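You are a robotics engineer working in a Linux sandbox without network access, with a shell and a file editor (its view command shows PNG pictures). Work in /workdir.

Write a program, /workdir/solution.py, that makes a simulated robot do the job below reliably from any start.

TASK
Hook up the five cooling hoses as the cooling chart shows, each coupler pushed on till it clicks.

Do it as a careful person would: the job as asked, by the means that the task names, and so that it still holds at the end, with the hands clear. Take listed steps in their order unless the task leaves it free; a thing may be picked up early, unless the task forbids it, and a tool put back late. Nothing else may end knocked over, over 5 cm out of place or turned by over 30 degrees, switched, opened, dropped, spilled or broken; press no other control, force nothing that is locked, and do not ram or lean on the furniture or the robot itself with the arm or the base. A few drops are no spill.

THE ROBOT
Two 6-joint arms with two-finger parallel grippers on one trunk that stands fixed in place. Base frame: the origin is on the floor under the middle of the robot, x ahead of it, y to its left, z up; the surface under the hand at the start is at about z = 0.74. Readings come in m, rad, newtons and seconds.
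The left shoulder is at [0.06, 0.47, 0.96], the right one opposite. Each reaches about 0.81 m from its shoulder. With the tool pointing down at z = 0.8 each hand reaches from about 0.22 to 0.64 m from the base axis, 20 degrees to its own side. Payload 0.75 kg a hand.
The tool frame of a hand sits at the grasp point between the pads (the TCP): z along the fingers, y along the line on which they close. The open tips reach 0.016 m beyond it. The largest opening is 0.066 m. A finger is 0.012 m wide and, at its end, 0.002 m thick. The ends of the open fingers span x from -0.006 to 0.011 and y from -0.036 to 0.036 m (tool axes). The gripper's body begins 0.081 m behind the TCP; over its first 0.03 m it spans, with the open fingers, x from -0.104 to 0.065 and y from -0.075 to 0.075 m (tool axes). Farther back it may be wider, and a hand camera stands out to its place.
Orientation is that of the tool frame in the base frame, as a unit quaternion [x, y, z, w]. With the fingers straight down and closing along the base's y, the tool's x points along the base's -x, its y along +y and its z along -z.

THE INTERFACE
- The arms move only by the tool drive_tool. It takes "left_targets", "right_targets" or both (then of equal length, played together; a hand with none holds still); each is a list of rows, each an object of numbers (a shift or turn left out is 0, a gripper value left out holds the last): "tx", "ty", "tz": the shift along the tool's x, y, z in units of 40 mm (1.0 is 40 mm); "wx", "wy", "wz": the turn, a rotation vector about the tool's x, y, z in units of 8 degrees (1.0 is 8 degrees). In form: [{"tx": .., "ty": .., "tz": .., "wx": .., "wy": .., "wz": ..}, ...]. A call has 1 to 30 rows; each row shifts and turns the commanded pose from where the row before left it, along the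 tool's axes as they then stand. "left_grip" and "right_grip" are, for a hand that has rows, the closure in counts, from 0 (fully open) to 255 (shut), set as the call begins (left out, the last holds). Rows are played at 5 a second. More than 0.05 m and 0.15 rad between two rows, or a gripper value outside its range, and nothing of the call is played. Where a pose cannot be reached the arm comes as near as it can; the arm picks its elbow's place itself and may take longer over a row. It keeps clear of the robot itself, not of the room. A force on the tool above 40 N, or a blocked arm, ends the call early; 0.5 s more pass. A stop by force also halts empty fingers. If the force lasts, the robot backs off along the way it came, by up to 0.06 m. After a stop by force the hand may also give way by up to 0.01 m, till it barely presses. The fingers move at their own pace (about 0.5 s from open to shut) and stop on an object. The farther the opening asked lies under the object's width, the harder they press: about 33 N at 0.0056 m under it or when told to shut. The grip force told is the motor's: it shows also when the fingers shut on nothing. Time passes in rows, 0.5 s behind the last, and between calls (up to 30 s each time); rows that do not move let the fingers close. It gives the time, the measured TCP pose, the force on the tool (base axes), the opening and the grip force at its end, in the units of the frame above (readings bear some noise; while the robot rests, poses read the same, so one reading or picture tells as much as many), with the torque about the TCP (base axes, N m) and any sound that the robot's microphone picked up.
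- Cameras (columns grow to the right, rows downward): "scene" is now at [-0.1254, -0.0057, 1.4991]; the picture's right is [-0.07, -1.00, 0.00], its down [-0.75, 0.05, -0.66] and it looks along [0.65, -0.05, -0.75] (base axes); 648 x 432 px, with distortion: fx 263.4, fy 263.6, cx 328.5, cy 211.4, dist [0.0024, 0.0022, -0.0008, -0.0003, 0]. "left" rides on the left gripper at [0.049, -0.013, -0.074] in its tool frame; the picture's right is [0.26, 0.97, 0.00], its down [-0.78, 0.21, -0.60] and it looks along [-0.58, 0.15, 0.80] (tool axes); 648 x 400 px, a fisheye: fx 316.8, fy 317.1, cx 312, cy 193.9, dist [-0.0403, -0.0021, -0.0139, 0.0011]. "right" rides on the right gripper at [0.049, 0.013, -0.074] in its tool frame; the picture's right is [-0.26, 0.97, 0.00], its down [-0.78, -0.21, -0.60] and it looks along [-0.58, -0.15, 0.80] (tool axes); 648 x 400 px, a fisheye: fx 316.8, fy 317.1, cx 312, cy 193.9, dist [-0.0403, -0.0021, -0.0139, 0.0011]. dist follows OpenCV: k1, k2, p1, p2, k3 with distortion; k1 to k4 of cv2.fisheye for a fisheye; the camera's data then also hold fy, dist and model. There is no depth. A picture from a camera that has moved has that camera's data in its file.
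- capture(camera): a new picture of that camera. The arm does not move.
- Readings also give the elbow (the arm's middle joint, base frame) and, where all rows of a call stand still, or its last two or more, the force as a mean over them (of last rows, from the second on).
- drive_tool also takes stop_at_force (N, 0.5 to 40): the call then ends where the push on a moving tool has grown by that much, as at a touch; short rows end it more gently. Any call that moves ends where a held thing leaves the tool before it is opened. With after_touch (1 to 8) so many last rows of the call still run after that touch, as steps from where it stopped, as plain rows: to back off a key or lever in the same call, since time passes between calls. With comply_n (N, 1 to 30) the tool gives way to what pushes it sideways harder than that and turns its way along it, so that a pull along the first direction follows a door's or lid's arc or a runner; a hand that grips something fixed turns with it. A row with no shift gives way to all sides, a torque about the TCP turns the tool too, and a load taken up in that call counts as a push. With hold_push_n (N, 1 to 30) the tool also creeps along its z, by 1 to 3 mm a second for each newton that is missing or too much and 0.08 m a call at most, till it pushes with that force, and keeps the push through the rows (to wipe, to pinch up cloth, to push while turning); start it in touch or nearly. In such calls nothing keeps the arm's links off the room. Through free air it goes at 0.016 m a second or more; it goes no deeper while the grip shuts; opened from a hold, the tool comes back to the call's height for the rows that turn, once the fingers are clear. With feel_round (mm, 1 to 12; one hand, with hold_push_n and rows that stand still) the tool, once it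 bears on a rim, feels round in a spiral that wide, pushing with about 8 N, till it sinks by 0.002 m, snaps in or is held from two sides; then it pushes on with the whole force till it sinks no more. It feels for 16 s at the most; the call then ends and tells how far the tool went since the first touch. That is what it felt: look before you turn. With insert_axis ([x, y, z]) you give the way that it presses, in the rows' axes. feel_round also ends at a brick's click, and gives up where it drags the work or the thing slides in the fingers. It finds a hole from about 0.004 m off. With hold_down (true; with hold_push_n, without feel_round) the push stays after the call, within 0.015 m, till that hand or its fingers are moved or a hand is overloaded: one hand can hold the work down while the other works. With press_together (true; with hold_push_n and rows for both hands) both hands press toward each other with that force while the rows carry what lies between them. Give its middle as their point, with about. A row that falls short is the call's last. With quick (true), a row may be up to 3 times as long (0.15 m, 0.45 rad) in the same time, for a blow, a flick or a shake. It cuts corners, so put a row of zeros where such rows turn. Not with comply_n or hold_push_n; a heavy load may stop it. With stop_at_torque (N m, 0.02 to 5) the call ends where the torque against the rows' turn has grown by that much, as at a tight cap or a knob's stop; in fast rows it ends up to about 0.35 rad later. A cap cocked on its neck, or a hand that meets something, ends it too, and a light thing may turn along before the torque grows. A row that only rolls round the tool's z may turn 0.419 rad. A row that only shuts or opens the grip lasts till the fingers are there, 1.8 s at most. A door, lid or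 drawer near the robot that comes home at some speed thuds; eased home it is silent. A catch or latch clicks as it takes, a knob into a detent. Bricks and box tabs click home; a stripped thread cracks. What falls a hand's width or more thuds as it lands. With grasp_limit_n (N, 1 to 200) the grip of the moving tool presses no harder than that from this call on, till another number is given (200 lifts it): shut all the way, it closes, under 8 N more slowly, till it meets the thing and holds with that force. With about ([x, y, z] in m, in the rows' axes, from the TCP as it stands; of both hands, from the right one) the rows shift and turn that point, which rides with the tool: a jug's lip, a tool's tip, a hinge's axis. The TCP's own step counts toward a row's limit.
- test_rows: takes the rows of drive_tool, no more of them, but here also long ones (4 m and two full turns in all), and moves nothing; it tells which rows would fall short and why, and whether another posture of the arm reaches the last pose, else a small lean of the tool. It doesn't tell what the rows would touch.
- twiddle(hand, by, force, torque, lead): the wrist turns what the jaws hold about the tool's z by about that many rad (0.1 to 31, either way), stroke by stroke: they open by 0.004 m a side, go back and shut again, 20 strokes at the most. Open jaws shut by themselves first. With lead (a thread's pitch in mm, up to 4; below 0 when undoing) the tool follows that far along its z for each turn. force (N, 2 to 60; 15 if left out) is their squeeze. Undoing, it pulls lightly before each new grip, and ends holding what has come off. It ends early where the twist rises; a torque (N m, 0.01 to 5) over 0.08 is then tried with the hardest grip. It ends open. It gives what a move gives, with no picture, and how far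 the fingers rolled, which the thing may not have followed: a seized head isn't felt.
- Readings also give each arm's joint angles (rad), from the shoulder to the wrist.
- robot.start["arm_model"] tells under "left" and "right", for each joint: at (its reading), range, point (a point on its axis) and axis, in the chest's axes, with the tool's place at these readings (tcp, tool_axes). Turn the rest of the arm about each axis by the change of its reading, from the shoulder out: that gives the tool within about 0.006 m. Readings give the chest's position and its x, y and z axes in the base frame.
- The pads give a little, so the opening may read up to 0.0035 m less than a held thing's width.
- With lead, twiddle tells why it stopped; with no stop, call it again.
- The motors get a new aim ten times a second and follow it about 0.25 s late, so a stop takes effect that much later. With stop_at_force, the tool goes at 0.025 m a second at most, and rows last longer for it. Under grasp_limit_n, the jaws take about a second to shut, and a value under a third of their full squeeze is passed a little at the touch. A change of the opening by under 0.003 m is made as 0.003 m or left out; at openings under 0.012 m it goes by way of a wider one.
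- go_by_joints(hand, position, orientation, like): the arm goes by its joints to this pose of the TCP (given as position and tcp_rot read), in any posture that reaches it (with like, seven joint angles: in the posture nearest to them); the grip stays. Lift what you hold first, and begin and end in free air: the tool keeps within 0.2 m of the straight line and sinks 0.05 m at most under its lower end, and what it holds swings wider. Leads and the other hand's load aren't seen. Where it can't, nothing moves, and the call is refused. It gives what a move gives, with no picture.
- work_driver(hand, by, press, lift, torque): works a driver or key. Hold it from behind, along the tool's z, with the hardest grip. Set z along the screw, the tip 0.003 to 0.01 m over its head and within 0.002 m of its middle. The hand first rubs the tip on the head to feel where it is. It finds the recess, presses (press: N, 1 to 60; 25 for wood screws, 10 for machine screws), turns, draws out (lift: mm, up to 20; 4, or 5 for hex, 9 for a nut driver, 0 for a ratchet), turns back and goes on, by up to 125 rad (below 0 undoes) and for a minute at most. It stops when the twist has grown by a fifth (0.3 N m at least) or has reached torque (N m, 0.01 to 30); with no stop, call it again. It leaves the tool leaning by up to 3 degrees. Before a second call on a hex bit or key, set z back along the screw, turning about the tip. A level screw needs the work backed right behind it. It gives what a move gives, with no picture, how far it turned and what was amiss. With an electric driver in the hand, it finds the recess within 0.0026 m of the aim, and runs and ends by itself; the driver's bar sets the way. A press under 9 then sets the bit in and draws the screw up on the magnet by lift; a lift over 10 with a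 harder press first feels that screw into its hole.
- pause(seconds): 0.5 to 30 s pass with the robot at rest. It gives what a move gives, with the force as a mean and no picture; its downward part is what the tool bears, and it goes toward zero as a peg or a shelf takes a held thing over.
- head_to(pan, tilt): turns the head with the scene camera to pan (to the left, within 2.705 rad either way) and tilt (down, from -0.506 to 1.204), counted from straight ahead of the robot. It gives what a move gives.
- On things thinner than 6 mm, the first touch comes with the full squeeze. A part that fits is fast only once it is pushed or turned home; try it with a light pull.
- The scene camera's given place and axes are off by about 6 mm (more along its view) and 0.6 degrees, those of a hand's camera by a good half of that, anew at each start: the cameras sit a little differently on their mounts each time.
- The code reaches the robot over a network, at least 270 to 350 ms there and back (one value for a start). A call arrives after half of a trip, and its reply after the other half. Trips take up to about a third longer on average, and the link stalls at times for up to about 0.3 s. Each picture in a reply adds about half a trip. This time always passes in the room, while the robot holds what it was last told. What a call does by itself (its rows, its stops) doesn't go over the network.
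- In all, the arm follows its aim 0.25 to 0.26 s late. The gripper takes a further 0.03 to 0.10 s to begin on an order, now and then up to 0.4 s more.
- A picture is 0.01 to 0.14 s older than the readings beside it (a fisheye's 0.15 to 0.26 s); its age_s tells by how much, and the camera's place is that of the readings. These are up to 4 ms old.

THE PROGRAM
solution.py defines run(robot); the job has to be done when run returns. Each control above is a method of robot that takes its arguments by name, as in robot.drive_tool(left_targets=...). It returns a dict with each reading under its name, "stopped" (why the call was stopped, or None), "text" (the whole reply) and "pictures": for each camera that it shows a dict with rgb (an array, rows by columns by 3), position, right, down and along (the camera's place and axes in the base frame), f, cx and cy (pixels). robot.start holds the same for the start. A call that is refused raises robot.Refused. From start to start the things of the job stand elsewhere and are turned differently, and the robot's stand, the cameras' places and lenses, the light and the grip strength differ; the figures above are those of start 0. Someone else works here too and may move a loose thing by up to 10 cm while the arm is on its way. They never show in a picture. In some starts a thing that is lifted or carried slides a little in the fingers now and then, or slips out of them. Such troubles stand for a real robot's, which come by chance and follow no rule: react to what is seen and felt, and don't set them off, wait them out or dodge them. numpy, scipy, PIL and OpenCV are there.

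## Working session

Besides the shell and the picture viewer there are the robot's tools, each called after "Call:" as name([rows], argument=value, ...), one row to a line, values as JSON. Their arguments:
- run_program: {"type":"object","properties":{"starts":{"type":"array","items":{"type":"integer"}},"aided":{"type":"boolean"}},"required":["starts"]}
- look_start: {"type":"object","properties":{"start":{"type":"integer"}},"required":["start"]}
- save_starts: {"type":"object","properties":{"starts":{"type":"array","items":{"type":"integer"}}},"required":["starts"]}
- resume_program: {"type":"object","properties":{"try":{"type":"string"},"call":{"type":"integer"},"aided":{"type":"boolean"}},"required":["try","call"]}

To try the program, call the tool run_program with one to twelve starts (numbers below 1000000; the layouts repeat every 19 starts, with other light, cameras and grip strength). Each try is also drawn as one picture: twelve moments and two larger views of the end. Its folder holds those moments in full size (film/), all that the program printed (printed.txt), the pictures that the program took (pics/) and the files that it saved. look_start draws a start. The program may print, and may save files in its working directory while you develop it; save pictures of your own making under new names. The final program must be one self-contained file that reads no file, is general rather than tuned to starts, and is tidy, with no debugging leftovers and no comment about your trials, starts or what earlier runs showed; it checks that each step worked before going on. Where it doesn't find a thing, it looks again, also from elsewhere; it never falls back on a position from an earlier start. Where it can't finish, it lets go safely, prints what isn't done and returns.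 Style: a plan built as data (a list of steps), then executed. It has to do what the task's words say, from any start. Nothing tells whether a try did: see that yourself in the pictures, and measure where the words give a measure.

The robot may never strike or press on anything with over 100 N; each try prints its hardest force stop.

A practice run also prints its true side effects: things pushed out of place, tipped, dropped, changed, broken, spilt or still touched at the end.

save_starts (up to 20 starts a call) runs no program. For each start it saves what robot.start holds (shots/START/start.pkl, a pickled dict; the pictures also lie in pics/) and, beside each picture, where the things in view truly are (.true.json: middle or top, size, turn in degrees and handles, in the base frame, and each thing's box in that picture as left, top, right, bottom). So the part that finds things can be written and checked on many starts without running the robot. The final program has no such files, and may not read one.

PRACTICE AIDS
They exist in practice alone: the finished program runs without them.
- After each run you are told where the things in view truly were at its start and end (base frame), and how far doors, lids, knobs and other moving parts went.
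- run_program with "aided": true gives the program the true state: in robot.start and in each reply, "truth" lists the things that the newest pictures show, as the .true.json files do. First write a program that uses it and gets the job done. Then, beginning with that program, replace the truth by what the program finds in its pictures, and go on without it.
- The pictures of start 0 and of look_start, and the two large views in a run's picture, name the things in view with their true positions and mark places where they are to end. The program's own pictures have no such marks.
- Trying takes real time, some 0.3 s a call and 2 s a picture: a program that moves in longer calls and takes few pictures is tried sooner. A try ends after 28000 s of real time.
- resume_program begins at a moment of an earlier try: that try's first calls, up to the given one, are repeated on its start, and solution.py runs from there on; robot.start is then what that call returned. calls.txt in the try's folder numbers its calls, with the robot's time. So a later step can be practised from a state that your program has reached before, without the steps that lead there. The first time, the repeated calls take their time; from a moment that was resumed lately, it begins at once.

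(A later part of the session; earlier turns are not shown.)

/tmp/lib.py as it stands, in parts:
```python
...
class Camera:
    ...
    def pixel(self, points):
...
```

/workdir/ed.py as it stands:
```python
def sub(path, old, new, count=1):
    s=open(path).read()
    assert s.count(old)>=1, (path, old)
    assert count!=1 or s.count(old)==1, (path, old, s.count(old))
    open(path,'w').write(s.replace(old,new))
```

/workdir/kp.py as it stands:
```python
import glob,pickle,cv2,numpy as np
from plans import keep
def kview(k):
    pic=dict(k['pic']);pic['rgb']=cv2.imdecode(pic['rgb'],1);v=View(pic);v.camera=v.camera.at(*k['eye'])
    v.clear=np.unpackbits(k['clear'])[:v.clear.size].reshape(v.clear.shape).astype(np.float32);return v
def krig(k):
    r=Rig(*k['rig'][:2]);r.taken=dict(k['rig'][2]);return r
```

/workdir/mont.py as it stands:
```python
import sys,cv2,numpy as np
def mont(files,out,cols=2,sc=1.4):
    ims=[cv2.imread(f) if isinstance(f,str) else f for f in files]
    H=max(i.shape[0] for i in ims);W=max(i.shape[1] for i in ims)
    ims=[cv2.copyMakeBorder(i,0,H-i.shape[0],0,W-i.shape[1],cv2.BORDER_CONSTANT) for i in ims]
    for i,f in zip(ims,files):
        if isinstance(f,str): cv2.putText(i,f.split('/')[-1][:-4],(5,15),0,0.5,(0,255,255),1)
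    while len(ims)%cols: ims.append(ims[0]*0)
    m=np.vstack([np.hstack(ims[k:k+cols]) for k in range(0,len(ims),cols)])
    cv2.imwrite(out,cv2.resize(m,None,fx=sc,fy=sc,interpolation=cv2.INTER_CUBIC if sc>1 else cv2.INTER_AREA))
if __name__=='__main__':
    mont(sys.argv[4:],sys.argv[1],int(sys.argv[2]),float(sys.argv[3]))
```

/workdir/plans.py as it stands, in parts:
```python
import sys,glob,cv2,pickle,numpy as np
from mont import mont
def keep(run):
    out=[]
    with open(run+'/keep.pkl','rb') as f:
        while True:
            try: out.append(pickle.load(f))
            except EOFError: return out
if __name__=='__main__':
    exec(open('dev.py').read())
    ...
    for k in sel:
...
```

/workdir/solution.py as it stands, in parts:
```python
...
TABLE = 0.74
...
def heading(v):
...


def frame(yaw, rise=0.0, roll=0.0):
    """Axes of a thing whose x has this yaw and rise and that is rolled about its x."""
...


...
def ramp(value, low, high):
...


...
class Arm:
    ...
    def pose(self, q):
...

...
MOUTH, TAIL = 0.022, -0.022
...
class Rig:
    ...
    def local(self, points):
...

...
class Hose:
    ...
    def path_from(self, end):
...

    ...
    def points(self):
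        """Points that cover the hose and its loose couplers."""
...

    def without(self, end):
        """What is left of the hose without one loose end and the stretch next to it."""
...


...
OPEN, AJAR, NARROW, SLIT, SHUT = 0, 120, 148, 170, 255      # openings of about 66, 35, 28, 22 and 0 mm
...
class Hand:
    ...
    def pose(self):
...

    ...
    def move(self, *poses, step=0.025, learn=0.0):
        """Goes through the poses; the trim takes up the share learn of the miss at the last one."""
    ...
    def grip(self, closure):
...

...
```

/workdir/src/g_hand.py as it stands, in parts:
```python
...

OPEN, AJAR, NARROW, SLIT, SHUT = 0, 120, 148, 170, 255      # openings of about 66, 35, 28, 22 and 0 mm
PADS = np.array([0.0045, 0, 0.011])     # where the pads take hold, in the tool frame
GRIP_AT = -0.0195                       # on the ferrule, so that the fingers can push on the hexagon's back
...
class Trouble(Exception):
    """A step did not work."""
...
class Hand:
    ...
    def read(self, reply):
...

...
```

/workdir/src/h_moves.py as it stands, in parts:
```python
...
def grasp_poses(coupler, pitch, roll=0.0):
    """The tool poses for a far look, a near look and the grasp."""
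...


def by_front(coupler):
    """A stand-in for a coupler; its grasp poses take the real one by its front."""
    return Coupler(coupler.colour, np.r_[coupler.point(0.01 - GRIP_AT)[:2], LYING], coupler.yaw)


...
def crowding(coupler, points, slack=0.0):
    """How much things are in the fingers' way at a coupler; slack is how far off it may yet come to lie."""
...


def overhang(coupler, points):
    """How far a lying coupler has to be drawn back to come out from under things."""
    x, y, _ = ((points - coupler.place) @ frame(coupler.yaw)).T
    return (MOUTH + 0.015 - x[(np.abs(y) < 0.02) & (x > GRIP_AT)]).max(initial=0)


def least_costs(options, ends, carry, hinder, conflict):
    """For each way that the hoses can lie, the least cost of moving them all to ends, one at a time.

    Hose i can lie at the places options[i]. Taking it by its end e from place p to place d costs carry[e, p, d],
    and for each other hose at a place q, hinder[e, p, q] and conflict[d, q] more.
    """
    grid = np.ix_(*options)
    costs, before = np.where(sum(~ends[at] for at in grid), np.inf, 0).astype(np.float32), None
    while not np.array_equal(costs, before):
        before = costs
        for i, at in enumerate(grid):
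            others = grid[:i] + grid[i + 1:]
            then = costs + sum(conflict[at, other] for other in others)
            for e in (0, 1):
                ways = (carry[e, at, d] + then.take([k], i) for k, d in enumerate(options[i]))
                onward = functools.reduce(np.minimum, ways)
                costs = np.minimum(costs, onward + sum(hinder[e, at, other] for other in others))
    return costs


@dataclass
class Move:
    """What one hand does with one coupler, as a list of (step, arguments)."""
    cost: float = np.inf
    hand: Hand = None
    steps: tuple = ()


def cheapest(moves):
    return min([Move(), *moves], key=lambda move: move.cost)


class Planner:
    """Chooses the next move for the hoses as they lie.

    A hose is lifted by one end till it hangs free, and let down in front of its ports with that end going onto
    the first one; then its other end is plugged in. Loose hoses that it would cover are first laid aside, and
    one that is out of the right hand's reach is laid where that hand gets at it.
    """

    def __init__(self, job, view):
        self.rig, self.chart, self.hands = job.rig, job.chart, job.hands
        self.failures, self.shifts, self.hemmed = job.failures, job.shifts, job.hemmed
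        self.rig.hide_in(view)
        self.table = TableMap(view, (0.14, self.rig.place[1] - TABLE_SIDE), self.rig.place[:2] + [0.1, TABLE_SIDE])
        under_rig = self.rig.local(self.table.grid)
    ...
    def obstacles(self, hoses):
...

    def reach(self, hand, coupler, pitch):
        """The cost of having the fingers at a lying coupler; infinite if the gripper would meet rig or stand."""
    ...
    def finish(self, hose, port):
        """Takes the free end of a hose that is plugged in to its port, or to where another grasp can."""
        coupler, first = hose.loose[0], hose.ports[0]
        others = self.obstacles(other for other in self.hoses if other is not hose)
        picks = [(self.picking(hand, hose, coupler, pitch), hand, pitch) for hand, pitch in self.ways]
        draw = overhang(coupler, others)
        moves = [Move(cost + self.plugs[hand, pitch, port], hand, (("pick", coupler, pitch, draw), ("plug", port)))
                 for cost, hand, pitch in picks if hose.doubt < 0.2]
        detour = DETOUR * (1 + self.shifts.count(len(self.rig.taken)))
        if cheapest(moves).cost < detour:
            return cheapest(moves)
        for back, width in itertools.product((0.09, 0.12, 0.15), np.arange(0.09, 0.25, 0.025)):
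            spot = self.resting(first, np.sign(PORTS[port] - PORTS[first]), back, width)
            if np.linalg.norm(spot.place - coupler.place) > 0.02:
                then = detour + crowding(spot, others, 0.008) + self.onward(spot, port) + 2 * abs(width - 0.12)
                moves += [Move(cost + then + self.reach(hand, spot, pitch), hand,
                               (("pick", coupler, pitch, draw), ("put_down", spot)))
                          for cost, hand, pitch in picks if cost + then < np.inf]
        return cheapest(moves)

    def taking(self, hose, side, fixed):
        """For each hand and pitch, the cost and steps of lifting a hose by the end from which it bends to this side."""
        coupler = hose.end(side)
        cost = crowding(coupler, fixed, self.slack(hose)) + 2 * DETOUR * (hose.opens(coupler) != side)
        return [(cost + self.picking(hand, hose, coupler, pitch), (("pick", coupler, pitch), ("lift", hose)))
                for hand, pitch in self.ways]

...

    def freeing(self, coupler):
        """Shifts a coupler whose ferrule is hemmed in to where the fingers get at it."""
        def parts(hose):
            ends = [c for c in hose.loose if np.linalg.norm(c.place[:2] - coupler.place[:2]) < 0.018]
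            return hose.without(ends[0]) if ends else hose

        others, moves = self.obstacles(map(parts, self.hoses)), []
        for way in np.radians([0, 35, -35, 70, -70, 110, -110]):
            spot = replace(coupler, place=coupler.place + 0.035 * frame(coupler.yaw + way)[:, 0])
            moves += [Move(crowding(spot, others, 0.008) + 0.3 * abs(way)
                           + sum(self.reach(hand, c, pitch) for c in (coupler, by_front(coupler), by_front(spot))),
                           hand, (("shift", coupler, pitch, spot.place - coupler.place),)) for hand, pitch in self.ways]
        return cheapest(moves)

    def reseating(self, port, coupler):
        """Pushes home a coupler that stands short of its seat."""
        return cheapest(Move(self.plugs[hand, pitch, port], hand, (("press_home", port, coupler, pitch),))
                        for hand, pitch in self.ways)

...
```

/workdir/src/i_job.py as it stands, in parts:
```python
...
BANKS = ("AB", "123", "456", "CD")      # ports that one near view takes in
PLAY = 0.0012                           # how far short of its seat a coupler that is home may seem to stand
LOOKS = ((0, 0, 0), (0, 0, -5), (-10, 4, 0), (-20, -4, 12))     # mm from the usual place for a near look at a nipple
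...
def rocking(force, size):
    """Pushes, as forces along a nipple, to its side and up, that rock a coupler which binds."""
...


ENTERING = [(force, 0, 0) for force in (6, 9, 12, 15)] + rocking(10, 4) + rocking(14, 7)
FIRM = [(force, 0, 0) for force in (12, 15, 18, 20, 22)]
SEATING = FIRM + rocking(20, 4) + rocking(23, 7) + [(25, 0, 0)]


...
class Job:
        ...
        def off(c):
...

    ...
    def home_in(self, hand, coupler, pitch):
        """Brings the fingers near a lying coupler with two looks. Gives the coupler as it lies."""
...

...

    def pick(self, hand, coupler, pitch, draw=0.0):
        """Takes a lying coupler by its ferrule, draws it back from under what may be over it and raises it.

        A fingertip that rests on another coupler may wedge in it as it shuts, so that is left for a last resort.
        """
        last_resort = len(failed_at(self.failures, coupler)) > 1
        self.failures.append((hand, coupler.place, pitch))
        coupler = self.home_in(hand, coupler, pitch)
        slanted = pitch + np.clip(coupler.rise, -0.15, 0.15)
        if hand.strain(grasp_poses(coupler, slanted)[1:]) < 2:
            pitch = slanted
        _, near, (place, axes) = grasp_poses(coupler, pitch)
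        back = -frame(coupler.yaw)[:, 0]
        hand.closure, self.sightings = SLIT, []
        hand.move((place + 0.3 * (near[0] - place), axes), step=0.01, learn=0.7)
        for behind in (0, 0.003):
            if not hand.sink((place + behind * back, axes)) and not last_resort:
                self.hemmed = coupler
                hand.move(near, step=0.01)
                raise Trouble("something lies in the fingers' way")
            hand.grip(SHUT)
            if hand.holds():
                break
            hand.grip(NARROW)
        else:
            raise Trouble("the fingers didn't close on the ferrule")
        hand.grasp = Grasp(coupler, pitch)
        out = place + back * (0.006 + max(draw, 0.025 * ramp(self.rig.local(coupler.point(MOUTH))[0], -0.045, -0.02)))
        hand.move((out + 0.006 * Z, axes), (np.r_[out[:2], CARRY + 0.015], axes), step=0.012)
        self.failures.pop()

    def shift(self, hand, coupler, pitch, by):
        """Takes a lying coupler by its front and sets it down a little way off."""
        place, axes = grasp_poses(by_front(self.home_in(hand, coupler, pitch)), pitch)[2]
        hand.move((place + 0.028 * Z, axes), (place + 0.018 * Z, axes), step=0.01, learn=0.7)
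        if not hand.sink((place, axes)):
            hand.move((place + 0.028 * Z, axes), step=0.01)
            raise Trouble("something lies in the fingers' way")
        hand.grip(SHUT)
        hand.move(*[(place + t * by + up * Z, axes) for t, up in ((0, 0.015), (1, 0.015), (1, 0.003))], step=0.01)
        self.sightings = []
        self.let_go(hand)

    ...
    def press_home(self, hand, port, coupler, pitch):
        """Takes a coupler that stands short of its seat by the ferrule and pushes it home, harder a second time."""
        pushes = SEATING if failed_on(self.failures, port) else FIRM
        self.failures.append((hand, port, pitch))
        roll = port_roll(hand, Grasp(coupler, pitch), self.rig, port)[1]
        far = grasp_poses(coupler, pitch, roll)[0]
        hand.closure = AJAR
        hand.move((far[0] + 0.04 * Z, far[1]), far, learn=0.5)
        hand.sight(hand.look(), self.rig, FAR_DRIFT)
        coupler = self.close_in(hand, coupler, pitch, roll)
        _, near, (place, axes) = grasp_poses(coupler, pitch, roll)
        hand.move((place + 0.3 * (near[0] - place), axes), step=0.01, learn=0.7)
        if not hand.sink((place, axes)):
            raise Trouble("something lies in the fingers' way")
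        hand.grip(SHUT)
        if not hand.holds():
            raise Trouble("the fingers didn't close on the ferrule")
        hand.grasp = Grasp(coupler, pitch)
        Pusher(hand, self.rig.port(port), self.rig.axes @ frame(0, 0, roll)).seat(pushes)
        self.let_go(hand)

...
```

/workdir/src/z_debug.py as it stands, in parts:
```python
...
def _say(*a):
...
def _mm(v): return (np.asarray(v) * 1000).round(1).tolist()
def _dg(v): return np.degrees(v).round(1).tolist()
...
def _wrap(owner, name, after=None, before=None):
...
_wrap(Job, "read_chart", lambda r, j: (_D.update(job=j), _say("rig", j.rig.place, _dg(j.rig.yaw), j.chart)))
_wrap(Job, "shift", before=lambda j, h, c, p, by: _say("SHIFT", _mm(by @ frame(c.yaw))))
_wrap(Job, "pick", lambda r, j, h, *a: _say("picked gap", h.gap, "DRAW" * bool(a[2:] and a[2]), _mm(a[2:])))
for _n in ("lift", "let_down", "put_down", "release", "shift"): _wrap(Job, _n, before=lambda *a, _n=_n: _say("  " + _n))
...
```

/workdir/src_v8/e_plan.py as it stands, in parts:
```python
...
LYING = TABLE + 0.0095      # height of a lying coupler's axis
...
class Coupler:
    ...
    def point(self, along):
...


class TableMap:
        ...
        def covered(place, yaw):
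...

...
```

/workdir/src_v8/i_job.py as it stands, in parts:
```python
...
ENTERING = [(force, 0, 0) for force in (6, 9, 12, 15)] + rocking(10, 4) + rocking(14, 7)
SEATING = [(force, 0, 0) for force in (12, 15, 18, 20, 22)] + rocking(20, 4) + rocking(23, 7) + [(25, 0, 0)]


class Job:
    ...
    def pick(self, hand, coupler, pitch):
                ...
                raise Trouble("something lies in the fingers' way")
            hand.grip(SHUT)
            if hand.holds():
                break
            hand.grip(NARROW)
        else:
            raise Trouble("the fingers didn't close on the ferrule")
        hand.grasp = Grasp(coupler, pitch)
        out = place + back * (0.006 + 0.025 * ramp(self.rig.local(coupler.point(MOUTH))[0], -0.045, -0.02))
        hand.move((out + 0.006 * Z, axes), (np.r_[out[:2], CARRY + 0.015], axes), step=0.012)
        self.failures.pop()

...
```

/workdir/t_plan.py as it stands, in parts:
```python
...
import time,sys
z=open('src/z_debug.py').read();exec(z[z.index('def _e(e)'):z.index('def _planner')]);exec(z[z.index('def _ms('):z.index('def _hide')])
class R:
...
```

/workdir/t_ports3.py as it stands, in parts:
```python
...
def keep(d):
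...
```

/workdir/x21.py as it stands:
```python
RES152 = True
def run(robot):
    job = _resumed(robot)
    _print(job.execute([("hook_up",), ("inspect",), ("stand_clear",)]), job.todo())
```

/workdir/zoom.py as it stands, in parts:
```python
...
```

View /workdir/v/m.png

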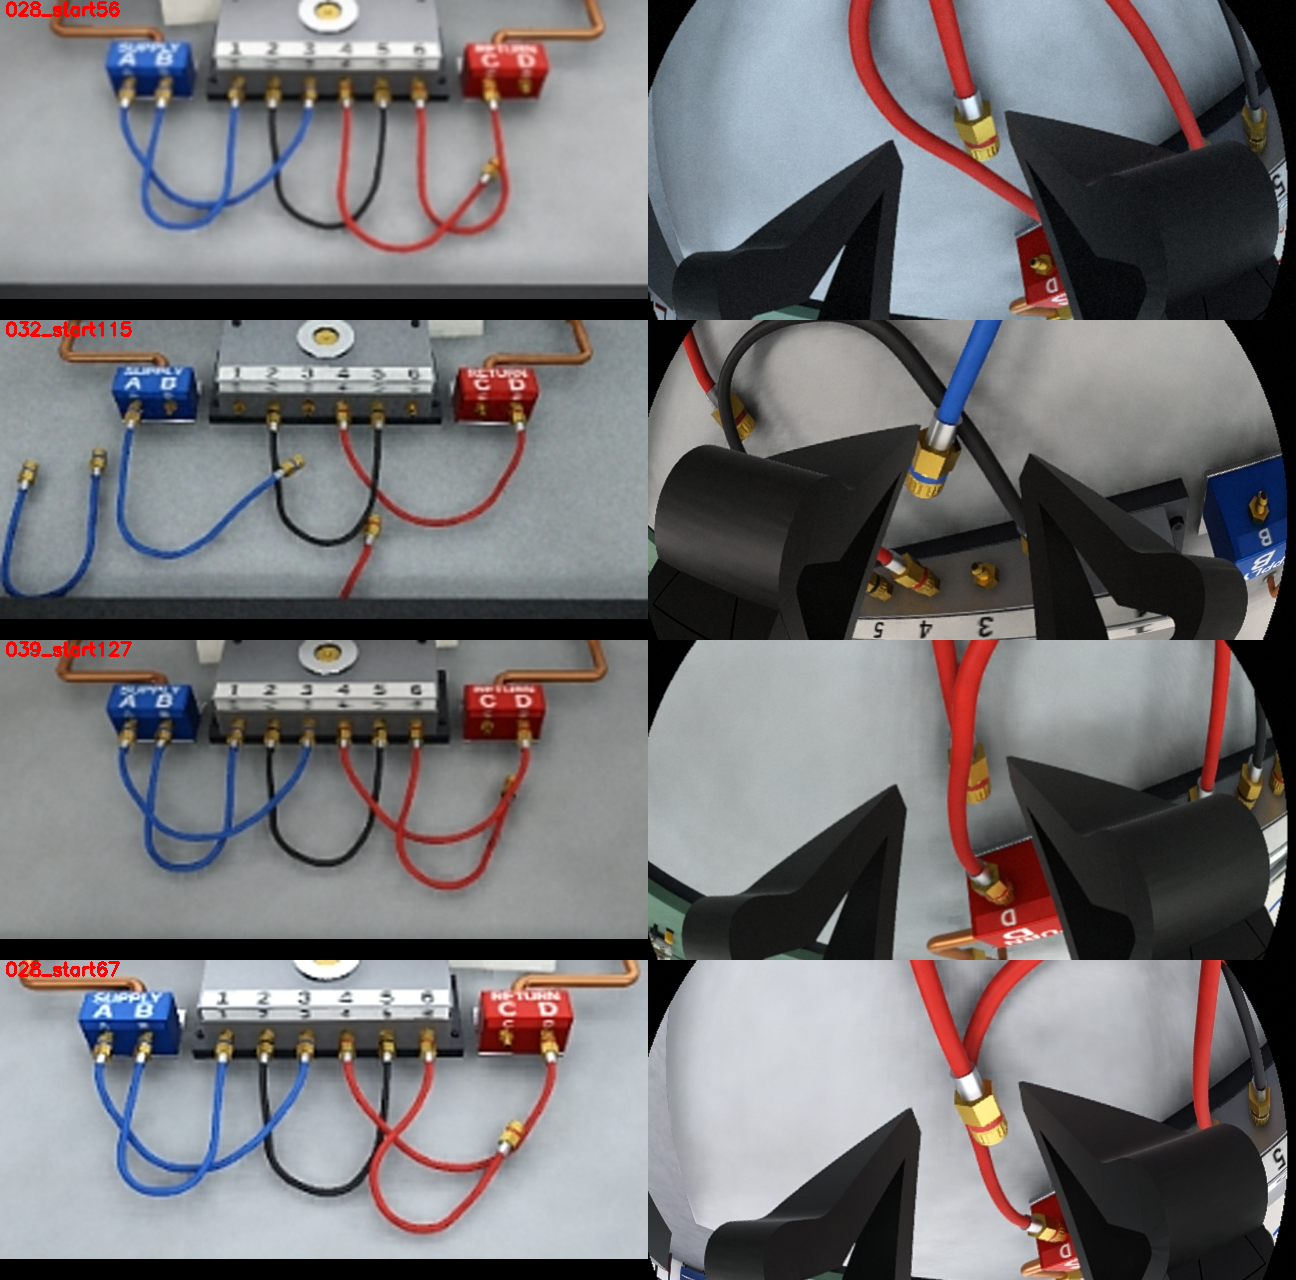

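```bash
cd /workdir && python3 - <<'E'
from ed import sub
sub('src/i_job.py','''        back = -frame(coupler.yaw)[:, 0]
        hand.closure, self.sightings = SLIT, []
''','''        back = -frame(coupler.yaw)[:, 0]
        if draw:
            self.part(hand, (place + 0.55 * (near[0] - place), axes))
        hand.closure, self.sightings = SLIT, []
''')
sub('src/i_job.py','''    def pick(self, hand''','''    def part(self, hand, pose):
        """Comes down shut and opens at a pose, which eases a hanging hose aside instead of straddling it."""
        hand.move((pose[0] + 0.03 * Z, pose[1]), step=0.01)
        hand.grip(SHUT)
        hand.move(pose, step=0.006)
        hand.grip(SLIT)

    def pick(self, hand''')
E
./build.sh; cat res_head.py x21.py >> solution.py
```

```text
2011 solution.py
```

Call:
resume_program(try="040_start152", call=406)

```text
start 152: the program ran to its end; ended at 1172 s after 214 calls; force stops 0; side effects: none; picture: runs/051_start152/film.png
truly, at the start (base frame, m): blue hose middle [0.302, 0.373, 0.746]; blue hose coupler middle [0.389, 0.465, 0.75], turned -69.0 degrees; blue hose coupler middle [0.428, 0.364, 0.75], turned -69.0 degrees; blue hose middle [0.334, 0.041, 0.746]; blue hose coupler middle [0.395, 0.153, 0.75], turned -58.0 degrees; blue hose coupler middle [0.47, 0.043, 0.75], turned -66.0 degrees; black hose middle [0.383, -0.28, 0.746]; black hose coupler middle [0.453, -0.175, 0.75], turned -59.0 degrees; black hose coupler middle [0.509, -0.268, 0.75], turned -59.0 degrees; red hose middle [0.313, 0.184, 0.746]; red hose coupler middle [0.37, 0.297, 0.75], turned -53.0 degrees; red hose coupler middle [0.437, 0.212, 0.75], turned -54.0 degrees; red hose middle [0.296, -0.068, 0.751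]; red hose coupler middle [0.367, 0.015, 0.751], turned 158.0 degrees; red hose coupler middle [0.393, -0.049, 0.75], turned 83.0 degrees
truly, at the end (base frame, m): blue hose middle [0.425, 0.251, 0.774]; blue hose coupler middle [0.526, 0.375, 0.785], turned -90.0 degrees; blue hose coupler middle [0.526, 0.125, 0.785], turned -91.0 degrees; blue hose middle [0.413, 0.275, 0.765]; blue hose coupler middle [0.526, 0.325, 0.785], turned -90.0 degrees; blue hose coupler middle [0.525, 0.225, 0.785], turned -90.0 degrees; black hose middle [0.416, 0.1, 0.764]; black hose coupler middle [0.526, 0.175, 0.785], turned -90.0 degrees; black hose coupler middle [0.526, 0.025, 0.785], turned -90.0 degrees; red hose middle [0.425, -0.049, 0.773]; red hose coupler middle [0.526, 0.075, 0.785], turned -90.0 degrees; red hose coupler middle [0.525, -0.175, 0.785], turned -91.0 degrees; red hose middle [0.415, -0.079, 0.771]; red hose coupler middle [0.526, -0.125, 0.785], turned 91.0 degrees; red hose coupler middle [0.526, -0.025, 0.785], turned 91.0 degrees
True []
```

```bash
cd /workdir && grep -E "PRINT|STOPPED|pushed|OVER|MOVE|survey|SHIFT|EMPTY|HEARD|picked|SEAT 6|TROUBLE" runs/051_start152/dbg.txt | cut -c1-170; grep -A24 "MOVE" runs/051_start152/dbg.txt | grep -v "  fit" | head -18 | cut -c1-140
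```

```text
[7 802s p4] EMPTY ['D']
[24 832s p9] survey b['A','3'] b['B','1'] k['2','5'] r['6','C'] r['4',(430,-26,-29)]
[24 832s p9] MOVE 0 0.4 right pick:(430,-26,-29),20,3 plug:D
[35 851s p11] TROUBLE in pick something lies in the fingers' way
[35 851s p11] PRINT pick: something lies in the fingers' way
[42 861s p12] survey b['A','3'] b['B','1'] k['2','5'] r['6','C'] r['4',(450,-38,-29)]
[42 861s p12] MOVE 0 5.7 right shift:(432,-26,-28),15
[42 861s p12] SHIFT [12.0, -32.9, 0.0]
[44 867s p13] TROUBLE in shift the coupler isn't where it lay
[44 867s p13] TROUBLE in shift the coupler isn't where it lay
[44 867s p13] PRINT shift: the coupler isn't where it lay
[50 876s p14] survey b['A','3'] b['B','1'] k['2','5'] r['6','C'] r['4',(450,-38,-29)]
[50 876s p14] MOVE 0 0.4 right pick:(450,-38,-29),20,3 plug:D
[61 896s p16] TROUBLE in pick something lies in the fingers' way
[61 896s p16] PRINT pick: something lies in the fingers' way
[68 906s p17] survey b['A','3'] b['B','1'] k['2','5'] r['6','C'] r['4',(454,-24,-29)]
[68 906s p17] MOVE 0 4.1 right shift:(447,-37,-31),15
[68 906s p17] SHIFT [12.0, -32.9, 0.0]
[83 934s p20] survey b['A','3'] b['B','1'] k['2','5'] r['6','C'] r['4',(448,-48,-29)]
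[83 934s p20] MOVE 0 1.9 right pick:(448,-48,-29),15,3 plug:D
[95 955s p22] HEARD pop
[95 955s p22] picked gap 0.0111 DRAW [51.3]
[116 990s p26] HEARD snap
[118 993s p26] pushed True
[124 1001s p27] EMPTY ['6']
[130 1011s p30] SEAT 6 none
[132 1014s p31] SEAT 6 none
[134 1017s p32] SEAT 6 none
[138 1028s p33] SEAT 6 none
[140 1031s p34] survey b['A','3'] b['B','1'] k['2','5'] r['4','D'] r['C',(504,-36,-14)]
[140 1031s p34] MOVE 0.0 right press_home:C,(528,-123,1),20
[159 1072s p36] pushed None
[165 1080s p37] survey b['A','3'] b['B','1'] k['2','5'] r['4','D'] r['C',(504,-36,-14)]
[165 1080s p37] MOVE 0 1.2 right pick:(504,-36,-14),20,0 plug:6
[173 1096s p39] picked gap 0.0111  [0.0]
[193 1134s p41] HEARD snap
[195 1137s p41] pushed True
[207 1156s p45] SEAT 6 -0.3 0.0 -0.5 0.79
[214 1171s p47] survey b['A','3'] b['B','1'] k['2','5'] r['4','D'] r['6','C']
[24 832s p9] MOVE 0 0.4 right pick:(430,-26,-29),20,3 plug:D
[25 838s p9]     move [-0.4, -1.4, -2.1] [-0.4, 0.1, 0.3] 0.0348 [0.0, 0.0, 0.0]
[27 841s p10]     move [-0.5, -2.0, -2.1] [-0.4, 0.1, -0.0] 0.0279 [0.3, 1.0, 1.1]
[29 842s p11]     move [-0.1, -0.2, 0.6] [0.1, -0.0, 0.2] 0.0279 [0.3, 1.0, 1.1]
[30 844s p11]     grip 255 0.0
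[31 846s p11]     move [-0.6, 1.6, 6.8] [-0.2, -0.4, 0.4] 0.0 [0.3, 1.0, 1.1]
[32 847s p11]     grip 170 0.0218
[33 848s p11]     move [-0.4, 4.1, 6.1] [0.2, -0.4, 0.5] 0.022 [0.6, -1.9, -3.2]
[34 850s p11]     move [-1.5, 6.5, 11.9] [0.9, -0.9, 1.3] 0.0224 [0.6, -1.9, -3.2]
[35 851s p11]     move [-0.6, -2.5, -4.6] [-0.0, 0.3, -0.1] 0.022 [0.6, -1.9, -3.2]
[35 851s p11] TROUBLE in pick something lies in the fingers' way
[35 851s p11] PRINT pick: something lies in the fingers' way
[35 851s p11]   release
[36 852s p11]     grip 148 0.0279
[37 854s p11]     move [0.5, -3.0, -4.4] [-0.3, 0.1, -0.2] 0.0279 [0.6, -1.9, -3.2]
[38 855s p11]     grip 0 0.066
[39 857s p11]     move [-0.5, -1.9, -3.0] [0.2, 0.0, -0.3] 0.066 [0.6, -1.9, -3.2]
[42 861s p12] survey b['A','3'] b['B','1'] k['2','5'] r['6','C'] r['4',(450,-38,-29)]
```

```bash
cd /workdir && python3 - <<'E'
from ed import sub
s=open('src/i_job.py').read()
a=s.index('    def part(self'); b=s.index('    def pick(self'); s=s[:a]+s[b:]
open('src/i_job.py','w').write(s)
sub('src/i_job.py','''        if draw:
            self.part(hand, (place + 0.55 * (near[0] - place), axes))
''','')
sub('src/i_job.py','''    def pick(self, hand, coupler, pitch, draw=0.0):
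        """Takes a lying coupler by its ferrule, draws it back from under what may be over it and raises it.

        A fingertip that rests on another coupler may wedge in it as it shuts, so that is left for a last resort.
        """
''','''    def pick(self, hand, coupler, pitch, others):
        """Takes a lying coupler by its ferrule and raises it; others are points on the things around.

        A hose that hangs over it would be tugged off its port, and a fingertip that rests on another coupler
        may wedge in that as it shuts. So taking it from such places is left for a last resort.
        """
''')
sub('src/i_job.py','''        slanted = pitch''','''        if covered(coupler, others) and not last_resort:
            self.hemmed = coupler
            raise Trouble("a hose hangs over the coupler")
        slanted = pitch''')
sub('src/i_job.py','''(0.006 + max(draw, 0.025 * ramp(self.rig.local(coupler.point(MOUTH))[0], -0.045, -0.02)))''','''(0.006 + 0.025 * ramp(self.rig.local(coupler.point(MOUTH))[0], -0.045, -0.02))''')
sub('src/i_job.py','''    def shift(self, hand, coupler, pitch, by):
        """Takes a lying coupler by its front and sets it down a little way off."""
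        place, axes = grasp_poses(by_front(self.home_in(hand, coupler, pitch)), pitch)[2]
        hand.move((place + 0.028 * Z, axes), (place + 0.018 * Z, axes), step=0.01, learn=0.7)
''','''    def shift(self, hand, coupler, pitch, hold, by):
        """Takes a lying coupler by another hold than its ferrule and sets it down a little way off."""
        place, axes = grasp_poses(hold.on(self.home_in(hand, coupler, pitch)), pitch)[2]
        hand.move((hand.pose[0] + 0.02 * Z, axes), (place + 0.048 * Z, axes), (place + 0.018 * Z, axes),
                  step=0.01, learn=0.7)
''')
sub('src/i_job.py','''        hand.grip(SHUT)
        hand.move(*[(place + t * by + up * Z, axes) for t, up in ((0, 0.015), (1, 0.015), (1, 0.003))], step=0.01)
''','''        hand.grip(PINCH)
        way = ((0, hold.lift), (1, hold.lift), (1, 0.003))
        hand.move(*[(place + t * by + up * Z, axes) for t, up in way], step=0.01)
''')
sub('src/g_hand.py','''OPEN, AJAR, NARROW, SLIT, SHUT = 0, 120, 148, 170, 255      # openings of about 66, 35, 28, 22 and 0 mm''','''OPEN, AJAR, NARROW, SLIT, PINCH, SHUT = 0, 120, 148, 170, 236, 255      # openings of 66, 35, 28, 22, 5 and 0 mm''')
sub('src/h_moves.py','''def by_front(coupler):
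    """A stand-in for a coupler; its grasp poses take the real one by its front."""
    return Coupler(coupler.colour, np.r_[coupler.point(0.01 - GRIP_AT)[:2], LYING], coupler.yaw)
''','''@dataclass
class Hold:
    """A spot by which a lying coupler is shifted, given from its middle along its own axes, and how high to lift it."""
    offset: np.ndarray
    yaw: float
    lift: float

    def on(self, coupler):
        """A stand-in whose grasp poses take the coupler by this hold."""
        place = np.r_[coupler.place[:2], min(coupler.place[2], LYING)] + frame(coupler.yaw) @ self.offset
        return Coupler(coupler.colour, place - GRIP_AT * frame(coupler.yaw + self.yaw)[:, 0], coupler.yaw + self.yaw)


def holds(coupler, path):
    """Ways to shift a coupler, as (cost, hold, shift): on by its front, or back by its hose along a path."""
    def toward(angle):
        return frame(coupler.yaw + angle)[:, 0]

    for angle in np.radians([0, 35, -35, 70, -70, 110, -110]):
        yield 0.3 * abs(angle), Hold(0.01 * X, 0.0, 0.015), 0.035 * toward(angle)
    path = (path - coupler.place) @ frame(coupler.yaw)
    for k, angle in itertools.product(range(3, min(len(path), 8), 2), np.radians([0, 25, -25])):
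        hold = Hold(np.r_[path[k, :2], -0.0025], heading(path[k - 2] - path[k + 2]), 0.005)
        yield 0.7 + 0.1 * k + abs(angle), hold, -0.055 * toward(angle)
''')
s=open('src/h_moves.py').read()
a=s.index('def overhang('); b=s.index('def least_costs('); s=s[:a]+'''def covered(coupler, points):
    """Whether one of these points hangs over a lying coupler."""
    x, y, z = ((points - coupler.place) @ frame(coupler.yaw)).T
    return np.any((z > 0.008) & (np.hypot(x - np.clip(x, TAIL, MOUTH - 0.005), y) < 0.01))


'''+s[b:]
a=s.index('    def freeing('); b=s.index('    def reseating('); s=s[:a]+'''    def freeing(self, coupler):
        """Shifts a coupler whose ferrule is hemmed in to where the fingers get at it."""
        hoses, path, moves = list(self.hoses), np.zeros((0, 3)), []
        for i, hose in enumerate(self.hoses):
            for end in hose.loose:
                if np.linalg.norm(end.place[:2] - coupler.place[:2]) < 0.018:
                    hoses[i], path = hose.without(end), hose.path_from(end)
        others = self.obstacles(hoses)
        for cost, hold, by in holds(coupler, path):
            spot = replace(coupler, place=coupler.place + by)
            cost += crowding(hold.on(coupler), others) + crowding(spot, others, 0.008)
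            moves += [Move(cost + sum(self.reach(hand, c, pitch) for c in (coupler, hold.on(coupler), hold.on(spot))),
                           hand, (("shift", coupler, pitch, hold, by),)) for hand, pitch in self.ways]
        return cheapest(moves)

'''+s[b:]
open('src/h_moves.py','w').write(s)
sub('src/h_moves.py','''        draw = overhang(coupler, others)
''','')
sub('src/h_moves.py','pitch, draw)','pitch, others)',2)
sub('src/h_moves.py','(("pick", coupler, pitch), ("lift", hose))','(("pick", coupler, pitch, fixed), ("lift", hose))')
sub('src/z_debug.py','''lambda j, h, c, p, by: _say("SHIFT", _mm(by @ frame(c.yaw)))''','''lambda j, h, c, p, hold, by: _say("SHIFT", _mm(hold.offset), _dg(hold.yaw), _mm(by @ frame(c.yaw)))''')
sub('src/z_debug.py',''', "DRAW" * bool(a[2:] and a[2]), _mm(a[2:])))''','))')
E
grep -n "def trace" -A42 src/e_plan.py | tail -22; ./build.sh; cat res_head.py x21.py >> solution.py; awk 'length>120' src/[a-y]_*.py
```

```text
115-        paths = np.array([[start[:2] + np.array([dx, dy])] for dx in (-0.003, 0, 0.003) for dy in (-0.003, 0, 0.003)])
116-        ways, costs = np.full(len(paths), way), np.zeros(len(paths))
117-        best = [(np.inf, None)] * (len(ends) + 1)
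118-        for n in range(1, int(1.2 * HOSE_LENGTH / step)):
119-            parent = np.repeat(np.arange(len(paths)), len(bends))
120-            bend = np.tile(bends, len(paths))
121-            ways = ways[parent] + bend
122-            stride = step * np.c_[np.cos(ways), np.sin(ways)]
123-            tips = paths[parent, -1] + stride
124-            costs = costs[parent] + 0.5 * (self.at(price, tips) + self.at(price, tips - stride / 2)) + 1.2 * bend ** 2
125-            order = np.argsort(costs)
126-            cells = np.round(np.c_[tips[order] / 0.004, wrap(ways[order]) / 0.25]).astype(np.int64)
127-            keep = order[np.sort(np.unique(cells @ [1 << 24, 1 << 12, 1], return_index=True)[1])[:2500]]
128-            paths = np.concatenate([paths[parent[keep]], tips[keep, None]], 1)
129-            ways, costs = ways[keep], costs[keep]
130-            if n * step > 0.75 * HOSE_LENGTH:
131-                misfit = costs + 0.5 * ((n * step - HOSE_LENGTH) / 0.02) ** 2
132-                totals = [misfit + np.square(paths[:, -1] - point[:2]).sum(1) / 0.008 ** 2
133-                          + (wrap(ways - out - np.pi) / 0.5) ** 2 for point, out in ends] + [misfit]
134-                best = [min(old, (total.min(), paths[total.argmin()]), key=lambda pair: pair[0])
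135-                        for old, total in zip(best, totals)]
136-        return best
2029 solution.py
```

Call:
resume_program(try="040_start152", call=406)

```text
start 152: the program ran to its end; ended at 1074 s after 158 calls; force stops 1, the hardest at 40 N; side effects: none; picture: runs/052_start152/film.png
truly, at the start (base frame, m): blue hose middle [0.302, 0.373, 0.746]; blue hose coupler middle [0.389, 0.465, 0.75], turned -69.0 degrees; blue hose coupler middle [0.428, 0.364, 0.75], turned -69.0 degrees; blue hose middle [0.334, 0.041, 0.746]; blue hose coupler middle [0.395, 0.153, 0.75], turned -58.0 degrees; blue hose coupler middle [0.47, 0.043, 0.75], turned -66.0 degrees; black hose middle [0.383, -0.28, 0.746]; black hose coupler middle [0.453, -0.175, 0.75], turned -59.0 degrees; black hose coupler middle [0.509, -0.268, 0.75], turned -59.0 degrees; red hose middle [0.313, 0.184, 0.746]; red hose coupler middle [0.37, 0.297, 0.75], turned -53.0 degrees; red hose coupler middle [0.437, 0.212, 0.75], turned -54.0 degrees; red hose middle [0.296, -0.068, 0.751]; red hose coupler middle [0.367, 0.015, 0.751], turned 158.0 degrees; red hose coupler middle [0.393, -0.049, 0.75], turned 83.0 degrees
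truly, at the end (base frame, m): blue hose middle [0.425, 0.251, 0.775]; blue hose coupler middle [0.526, 0.375, 0.785], turned -90.0 degrees; blue hose coupler middle [0.526, 0.125, 0.785], turned -91.0 degrees; blue hose middle [0.413, 0.275, 0.765]; blue hose coupler middle [0.526, 0.325, 0.785], turned -90.0 degrees; blue hose coupler middle [0.525, 0.225, 0.785], turned -90.0 degrees; black hose middle [0.416, 0.099, 0.764]; black hose coupler middle [0.526, 0.175, 0.785], turned -90.0 degrees; black hose coupler middle [0.526, 0.025, 0.785], turned -90.0 degrees; red hose middle [0.425, -0.05, 0.775]; red hose coupler middle [0.526, 0.075, 0.785], turned -90.0 degrees; red hose coupler middle [0.526, -0.175, 0.785], turned -90.0 degrees; red hose middle [0.414, -0.086, 0.77]; red hose coupler middle [0.526, -0.125, 0.784], turned 91.0 degrees; red hose coupler middle [0.526, -0.025, 0.784], turned 90.0 degrees
True []
```

```bash
cd /workdir && grep -E "PRINT|STOPPED|pushed|OVER|MOVE|survey|SHIFT|EMPTY|HEARD|picked|SEAT 6|TROUBLE" runs/052_start152/dbg.txt | cut -c1-170; grep -A24 "SHIFT" runs/052_start152/dbg.txt | grep -v "  fit" | head -14 | cut -c1-140
```

```text
[7 802s p4] EMPTY ['D']
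[24 832s p9] survey b['A','3'] b['B','1'] k['2','5'] r['6','C'] r['4',(430,-26,-29)]
[24 832s p9] MOVE 0 0.4 right pick:(430,-26,-29),20 plug:D
[28 841s p11] TROUBLE in pick a hose hangs over the coupler
[28 841s p11] PRINT pick: a hose hangs over the coupler
[35 851s p12] survey b['A','3'] b['B','1'] k['2','5'] r['6','C'] r['4',(430,-26,-29)]
[35 851s p12] MOVE 0 8.9 left shift:(431,-24,-27),15
[35 851s p12] SHIFT [-76.5, 0.6, -2.5] -5.6 [-55.0, 0.0, 0.0]
[50 880s p15] survey b['A','3'] b['B','1'] k['2','5'] r['6','C'] r['4',(380,-26,-52)]
[50 880s p15] MOVE 0 1.0 right pick:(380,-26,-52),20 plug:D
[58 896s p17] picked gap 0.0111
[68 910s p22] TROUBLE in plug the camera doesn't show the coupler before port D
[68 910s p22] PRINT plug: the camera doesn't show the coupler before port D
[77 923s p23] survey b['A','3'] b['B','1'] k['2','5'] r['6','C'] r['4',(460,-180,-59)]
[77 923s p23] MOVE 0 1.5 right pick:(460,-180,-59),20 plug:D
[85 938s p25] picked gap 0.0108
[102 967s p27] HEARD snap
[104 970s p27] pushed True
[116 989s p31] SEAT 6 2.0 0.4 -0.1 0.76
[120 999s p32] survey b['A','3'] b['B','1'] k['2','5'] r['4','D'] r['6','C']
[120 999s p32] MOVE 0.2 right press_home:6,(527,-23,1),20
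[137 1036s p34] STOPPED stopped in row 4 (right hand): the force on the tool passed its limit at 40 N (the readings are from after the stop); the commanded pose is now th
[137 1036s p34]     press OVER 22 [-25.7, 1.7, 0.6] [-0.8, 0.2, 0.4] [3.1, 2.8, 4.2] 0.0111 [-0.  0.]
[139 1039s p34] pushed None
[151 1058s p38] SEAT 6 1.1 0.4 0.3 0.68
[158 1074s p40] survey b['A','3'] b['B','1'] k['2','5'] r['4','D'] r['6','C']
[35 851s p12] SHIFT [-76.5, 0.6, -2.5] -5.6 [-55.0, 0.0, 0.0]
[36 858s p12]     move [-0.1, 0.1, -0.5] [0.4, -0.1, -0.3] 0.0348 [0.0, 0.0, 0.0]
[38 860s p13]     move [-0.9, -1.6, -0.8] [-0.1, 0.2, -0.1] 0.0278 [0.5, 0.8, 0.4]
[40 864s p14]     move [0.6, 3.2, -1.7] [0.7, 0.1, -0.1] 0.0278 [0.0, -1.4, 1.6]
[41 866s p14]     move [1.3, 0.3, 2.0] [0.3, 0.0, 0.0] 0.0277 [0.0, -1.4, 1.6]
[42 867s p14]     grip 236 0.0073
[43 870s p14]     move [1.8, -0.3, -1.1] [0.3, -0.2, -0.2] 0.0073 [0.0, -1.4, 1.6]
[44 871s p14]     grip 148 0.0264
[45 873s p14]     move [1.1, 0.2, 1.7] [-0.1, 0.3, 0.2] 0.0273 [0.0, -1.4, 1.6]
[46 874s p14]     grip 0 0.066
[47 876s p14]     move [1.4, -0.3, 1.3] [-0.1, 0.1, 0.0] 0.066 [0.0, -1.4, 1.6]
[50 880s p15] survey b['A','3'] b['B','1'] k['2','5'] r['6','C'] r['4',(380,-26,-52)]
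[50 880s p15] MOVE 0 1.0 right pick:(380,-26,-52),20 plug:D
[51 886s p15]     move [-1.5, 1.2, -2.0] [-0.2, 0.3, 0.3] 0.0348 [0.0, 0.0, 0.0]
```

```bash
cd /workdir && cat > vv.py <<'E'
exec(open('dev.py').read());exec(open('kp.py').read())
import sys
K=keep('runs/'+sys.argv[1]);ims=[]
for n in map(int,sys.argv[2:]):
    k=[k for k in K if k['n']==n][0];v=kview(k);a=np.asarray(v.camera.picture['rgb'])[...,::-1].copy()
    if k['name']=='scene':
        c=v.camera.pixel(krig(k).point([-0.1,0,0])).astype(int);a=cv2.resize(a[c[1]-70:c[1]+70,max(c[0]-142,0):c[0]+142],None,fx=648/284,fy=648/284,interpolation=cv2.INTER_CUBIC)
    a=a[:320].copy();cv2.putText(a,str(n),(5,20),0,.7,(0,255,255),2);ims.append(a)
mont(ims,'v/m.png',2,1)
E
python3 vv.py 052_start152 15 17 18 19 23 32; grep -A22 "pick:(380" runs/052_start152/dbg.txt | cut -c1-130 | tail -17
```

```text
[53 889s p16]     move [-0.0, -0.5, -1.5] [-0.3, -0.1, 0.2] 0.0279 [0.0, 0.2, 0.8]
[54 889s p17]   fit r[378.9, -22.4, 751.7] yaw-53.6 rise2.8 roll0.1 s0.60
[55 891s p17]     move [0.3, -0.8, -1.8] [-0.4, 0.1, 0.0] 0.0218 [-0.2, 0.8, 2.0]
[56 892s p17]     move [-0.7, -1.1, -0.6] [-0.3, 0.1, 0.0] 0.0218 [-0.2, 0.8, 2.0]
[57 894s p17]     grip 255 0.0111
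[58 896s p17]     move [-1.3, -1.0, -1.9] [-0.5, 0.3, -0.4] 0.0111 [-0.2, 0.8, 2.0]
[58 896s p17] picked gap 0.0111
[58 896s p17] PLUG D right [0. 0.] lever 0.297
[59 900s p17]     move [-11.2, 20.5, 2.3] [0.9, -0.1, 2.3] 0.0109 [5.4, -9.4, 0.9]
[60 900s p18]   fit r[20.1, -0.2, -9.9] yaw0.1 rise5.2 roll25.3 s0.28
[60 900s p18]   rig [-1.9, -0.1, -1.3] [-0.2, 0.4, 0.2] 0.64
[61 903s p18]     move [-1.2, 5.4, 2.3] [0.6, 0.2, 1.7] 0.0109 [6.0, -12.1, -0.2]
[62 903s p19]   fit r[19.0, -0.4, -11.0] yaw-0.1 rise4.7 roll-2.8 s0.32
[62 903s p19]   rig [-1.0, -0.4, -1.1] [-0.1, 0.1, 0.1] 0.69
[63 905s p19]     move [-0.9, 2.5, 1.2] [0.3, -0.1, 1.8] 0.0109 [6.5, -13.3, -0.8]
[64 905s p20]   fit r[20.1, -0.1, -10.5] yaw0.1 rise3.1 roll8.8 s0.39
[64 905s p20]   rig [-0.4, 0.7, 0.7] [-0.1, 0.0, 0.1] 0.63
```

View /workdir/v/m.png

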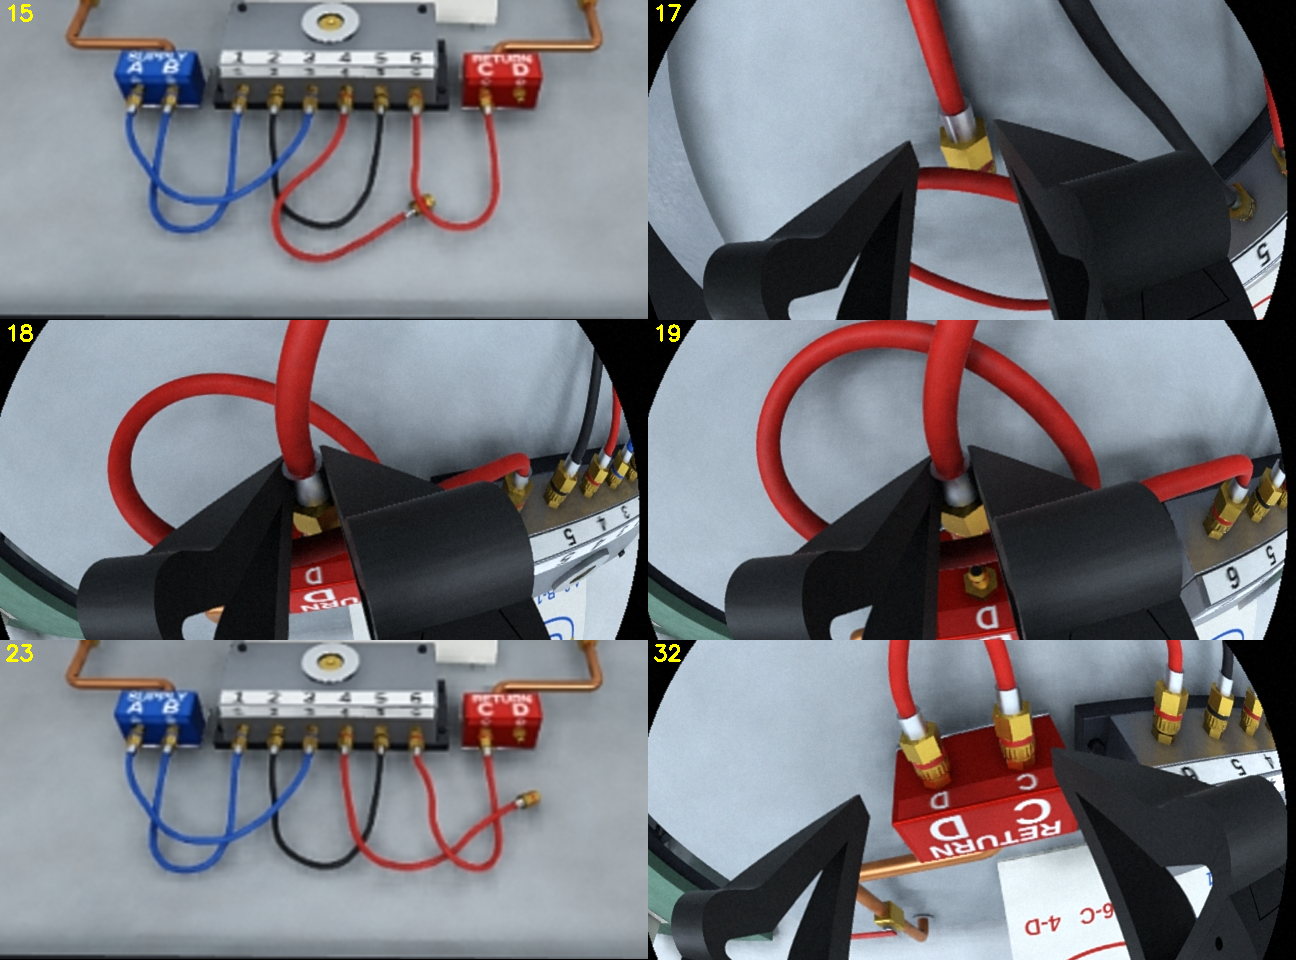

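```bash
cd /workdir && python3 - <<'E'
from ed import sub
s=open('src/h_moves.py').read()
a=s.index('def covered('); b=s.index('def least_costs('); s=s[:a]+'''def crossed(coupler, points, stretch, margin):
    """Whether one of these points is, seen from above, within a margin of a stretch of a coupler's axis."""
    x, y, _ = ((points - coupler.place) @ frame(coupler.yaw)).T
    return np.any(np.hypot(x - np.clip(x, *stretch), y) < margin)


def covered(coupler, points):
    """Whether a coupler lies on the table with one of these points hanging over its ferrule."""
    aloft = points[points[:, 2] > TABLE + 0.012]
    return coupler.place[2] < LYING + 0.009 and crossed(coupler, aloft, (-0.03, -0.008), 0.009)


'''+s[b:]
open('src/h_moves.py','w').write(s)
sub('src/i_job.py','''        out = place + back * (0.006 + 0.025 * ramp(self.rig.local(coupler.point(MOUTH))[0], -0.045, -0.02))
''','''        from_rig = 0.025 * ramp(self.rig.local(coupler.point(MOUTH))[0], -0.045, -0.02)
        out = place + back * (0.042 if crossed(coupler, others, (0, MOUTH), 0.016) else 0.006 + from_rig)
''')
sub('src/i_job.py','''by its ferrule and raises it; others are points on the things around.

        A hose that hangs over it would be tugged off its port, and a fingertip that rests on another coupler
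        may wedge in that as it shuts. So taking it from such places is left for a last resort.
''','''by its ferrule, draws it clear of the points others and raises it.

        A hose that hangs over the ferrule would be tugged off its port, and a fingertip that rests on another
        coupler may wedge in that as it shuts. So taking it from such places is left for a last resort.
''')
sub('src/i_job.py','''FIRM = [(force, 0, 0) for force in (12, 15, 18, 20, 22)]
SEATING = FIRM + rocking(20, 4) + rocking(23, 7) + [(25, 0, 0)]
''','''SEATING = [(force, 0, 0) for force in (12, 15, 18, 20, 22)] + rocking(20, 4) + rocking(23, 7) + [(25, 0, 0)]
''')
sub('src/i_job.py','else FIRM','else SEATING[:3]')
sub('src/i_job.py','PLAY = 0.0012','PLAY = 0.0015')
sub('src/z_debug.py','''_wrap(Job, "pick",''','''_wrap(_G, "crossed", lambda r, c, p, s, m: r and _say("CROSSED", s))
_wrap(Job, "pick",''')
E
./build.sh; cat res_head.py x21.py >> solution.py; awk 'length>120' src/[a-y]_*.py
```

```text
2036 solution.py
```

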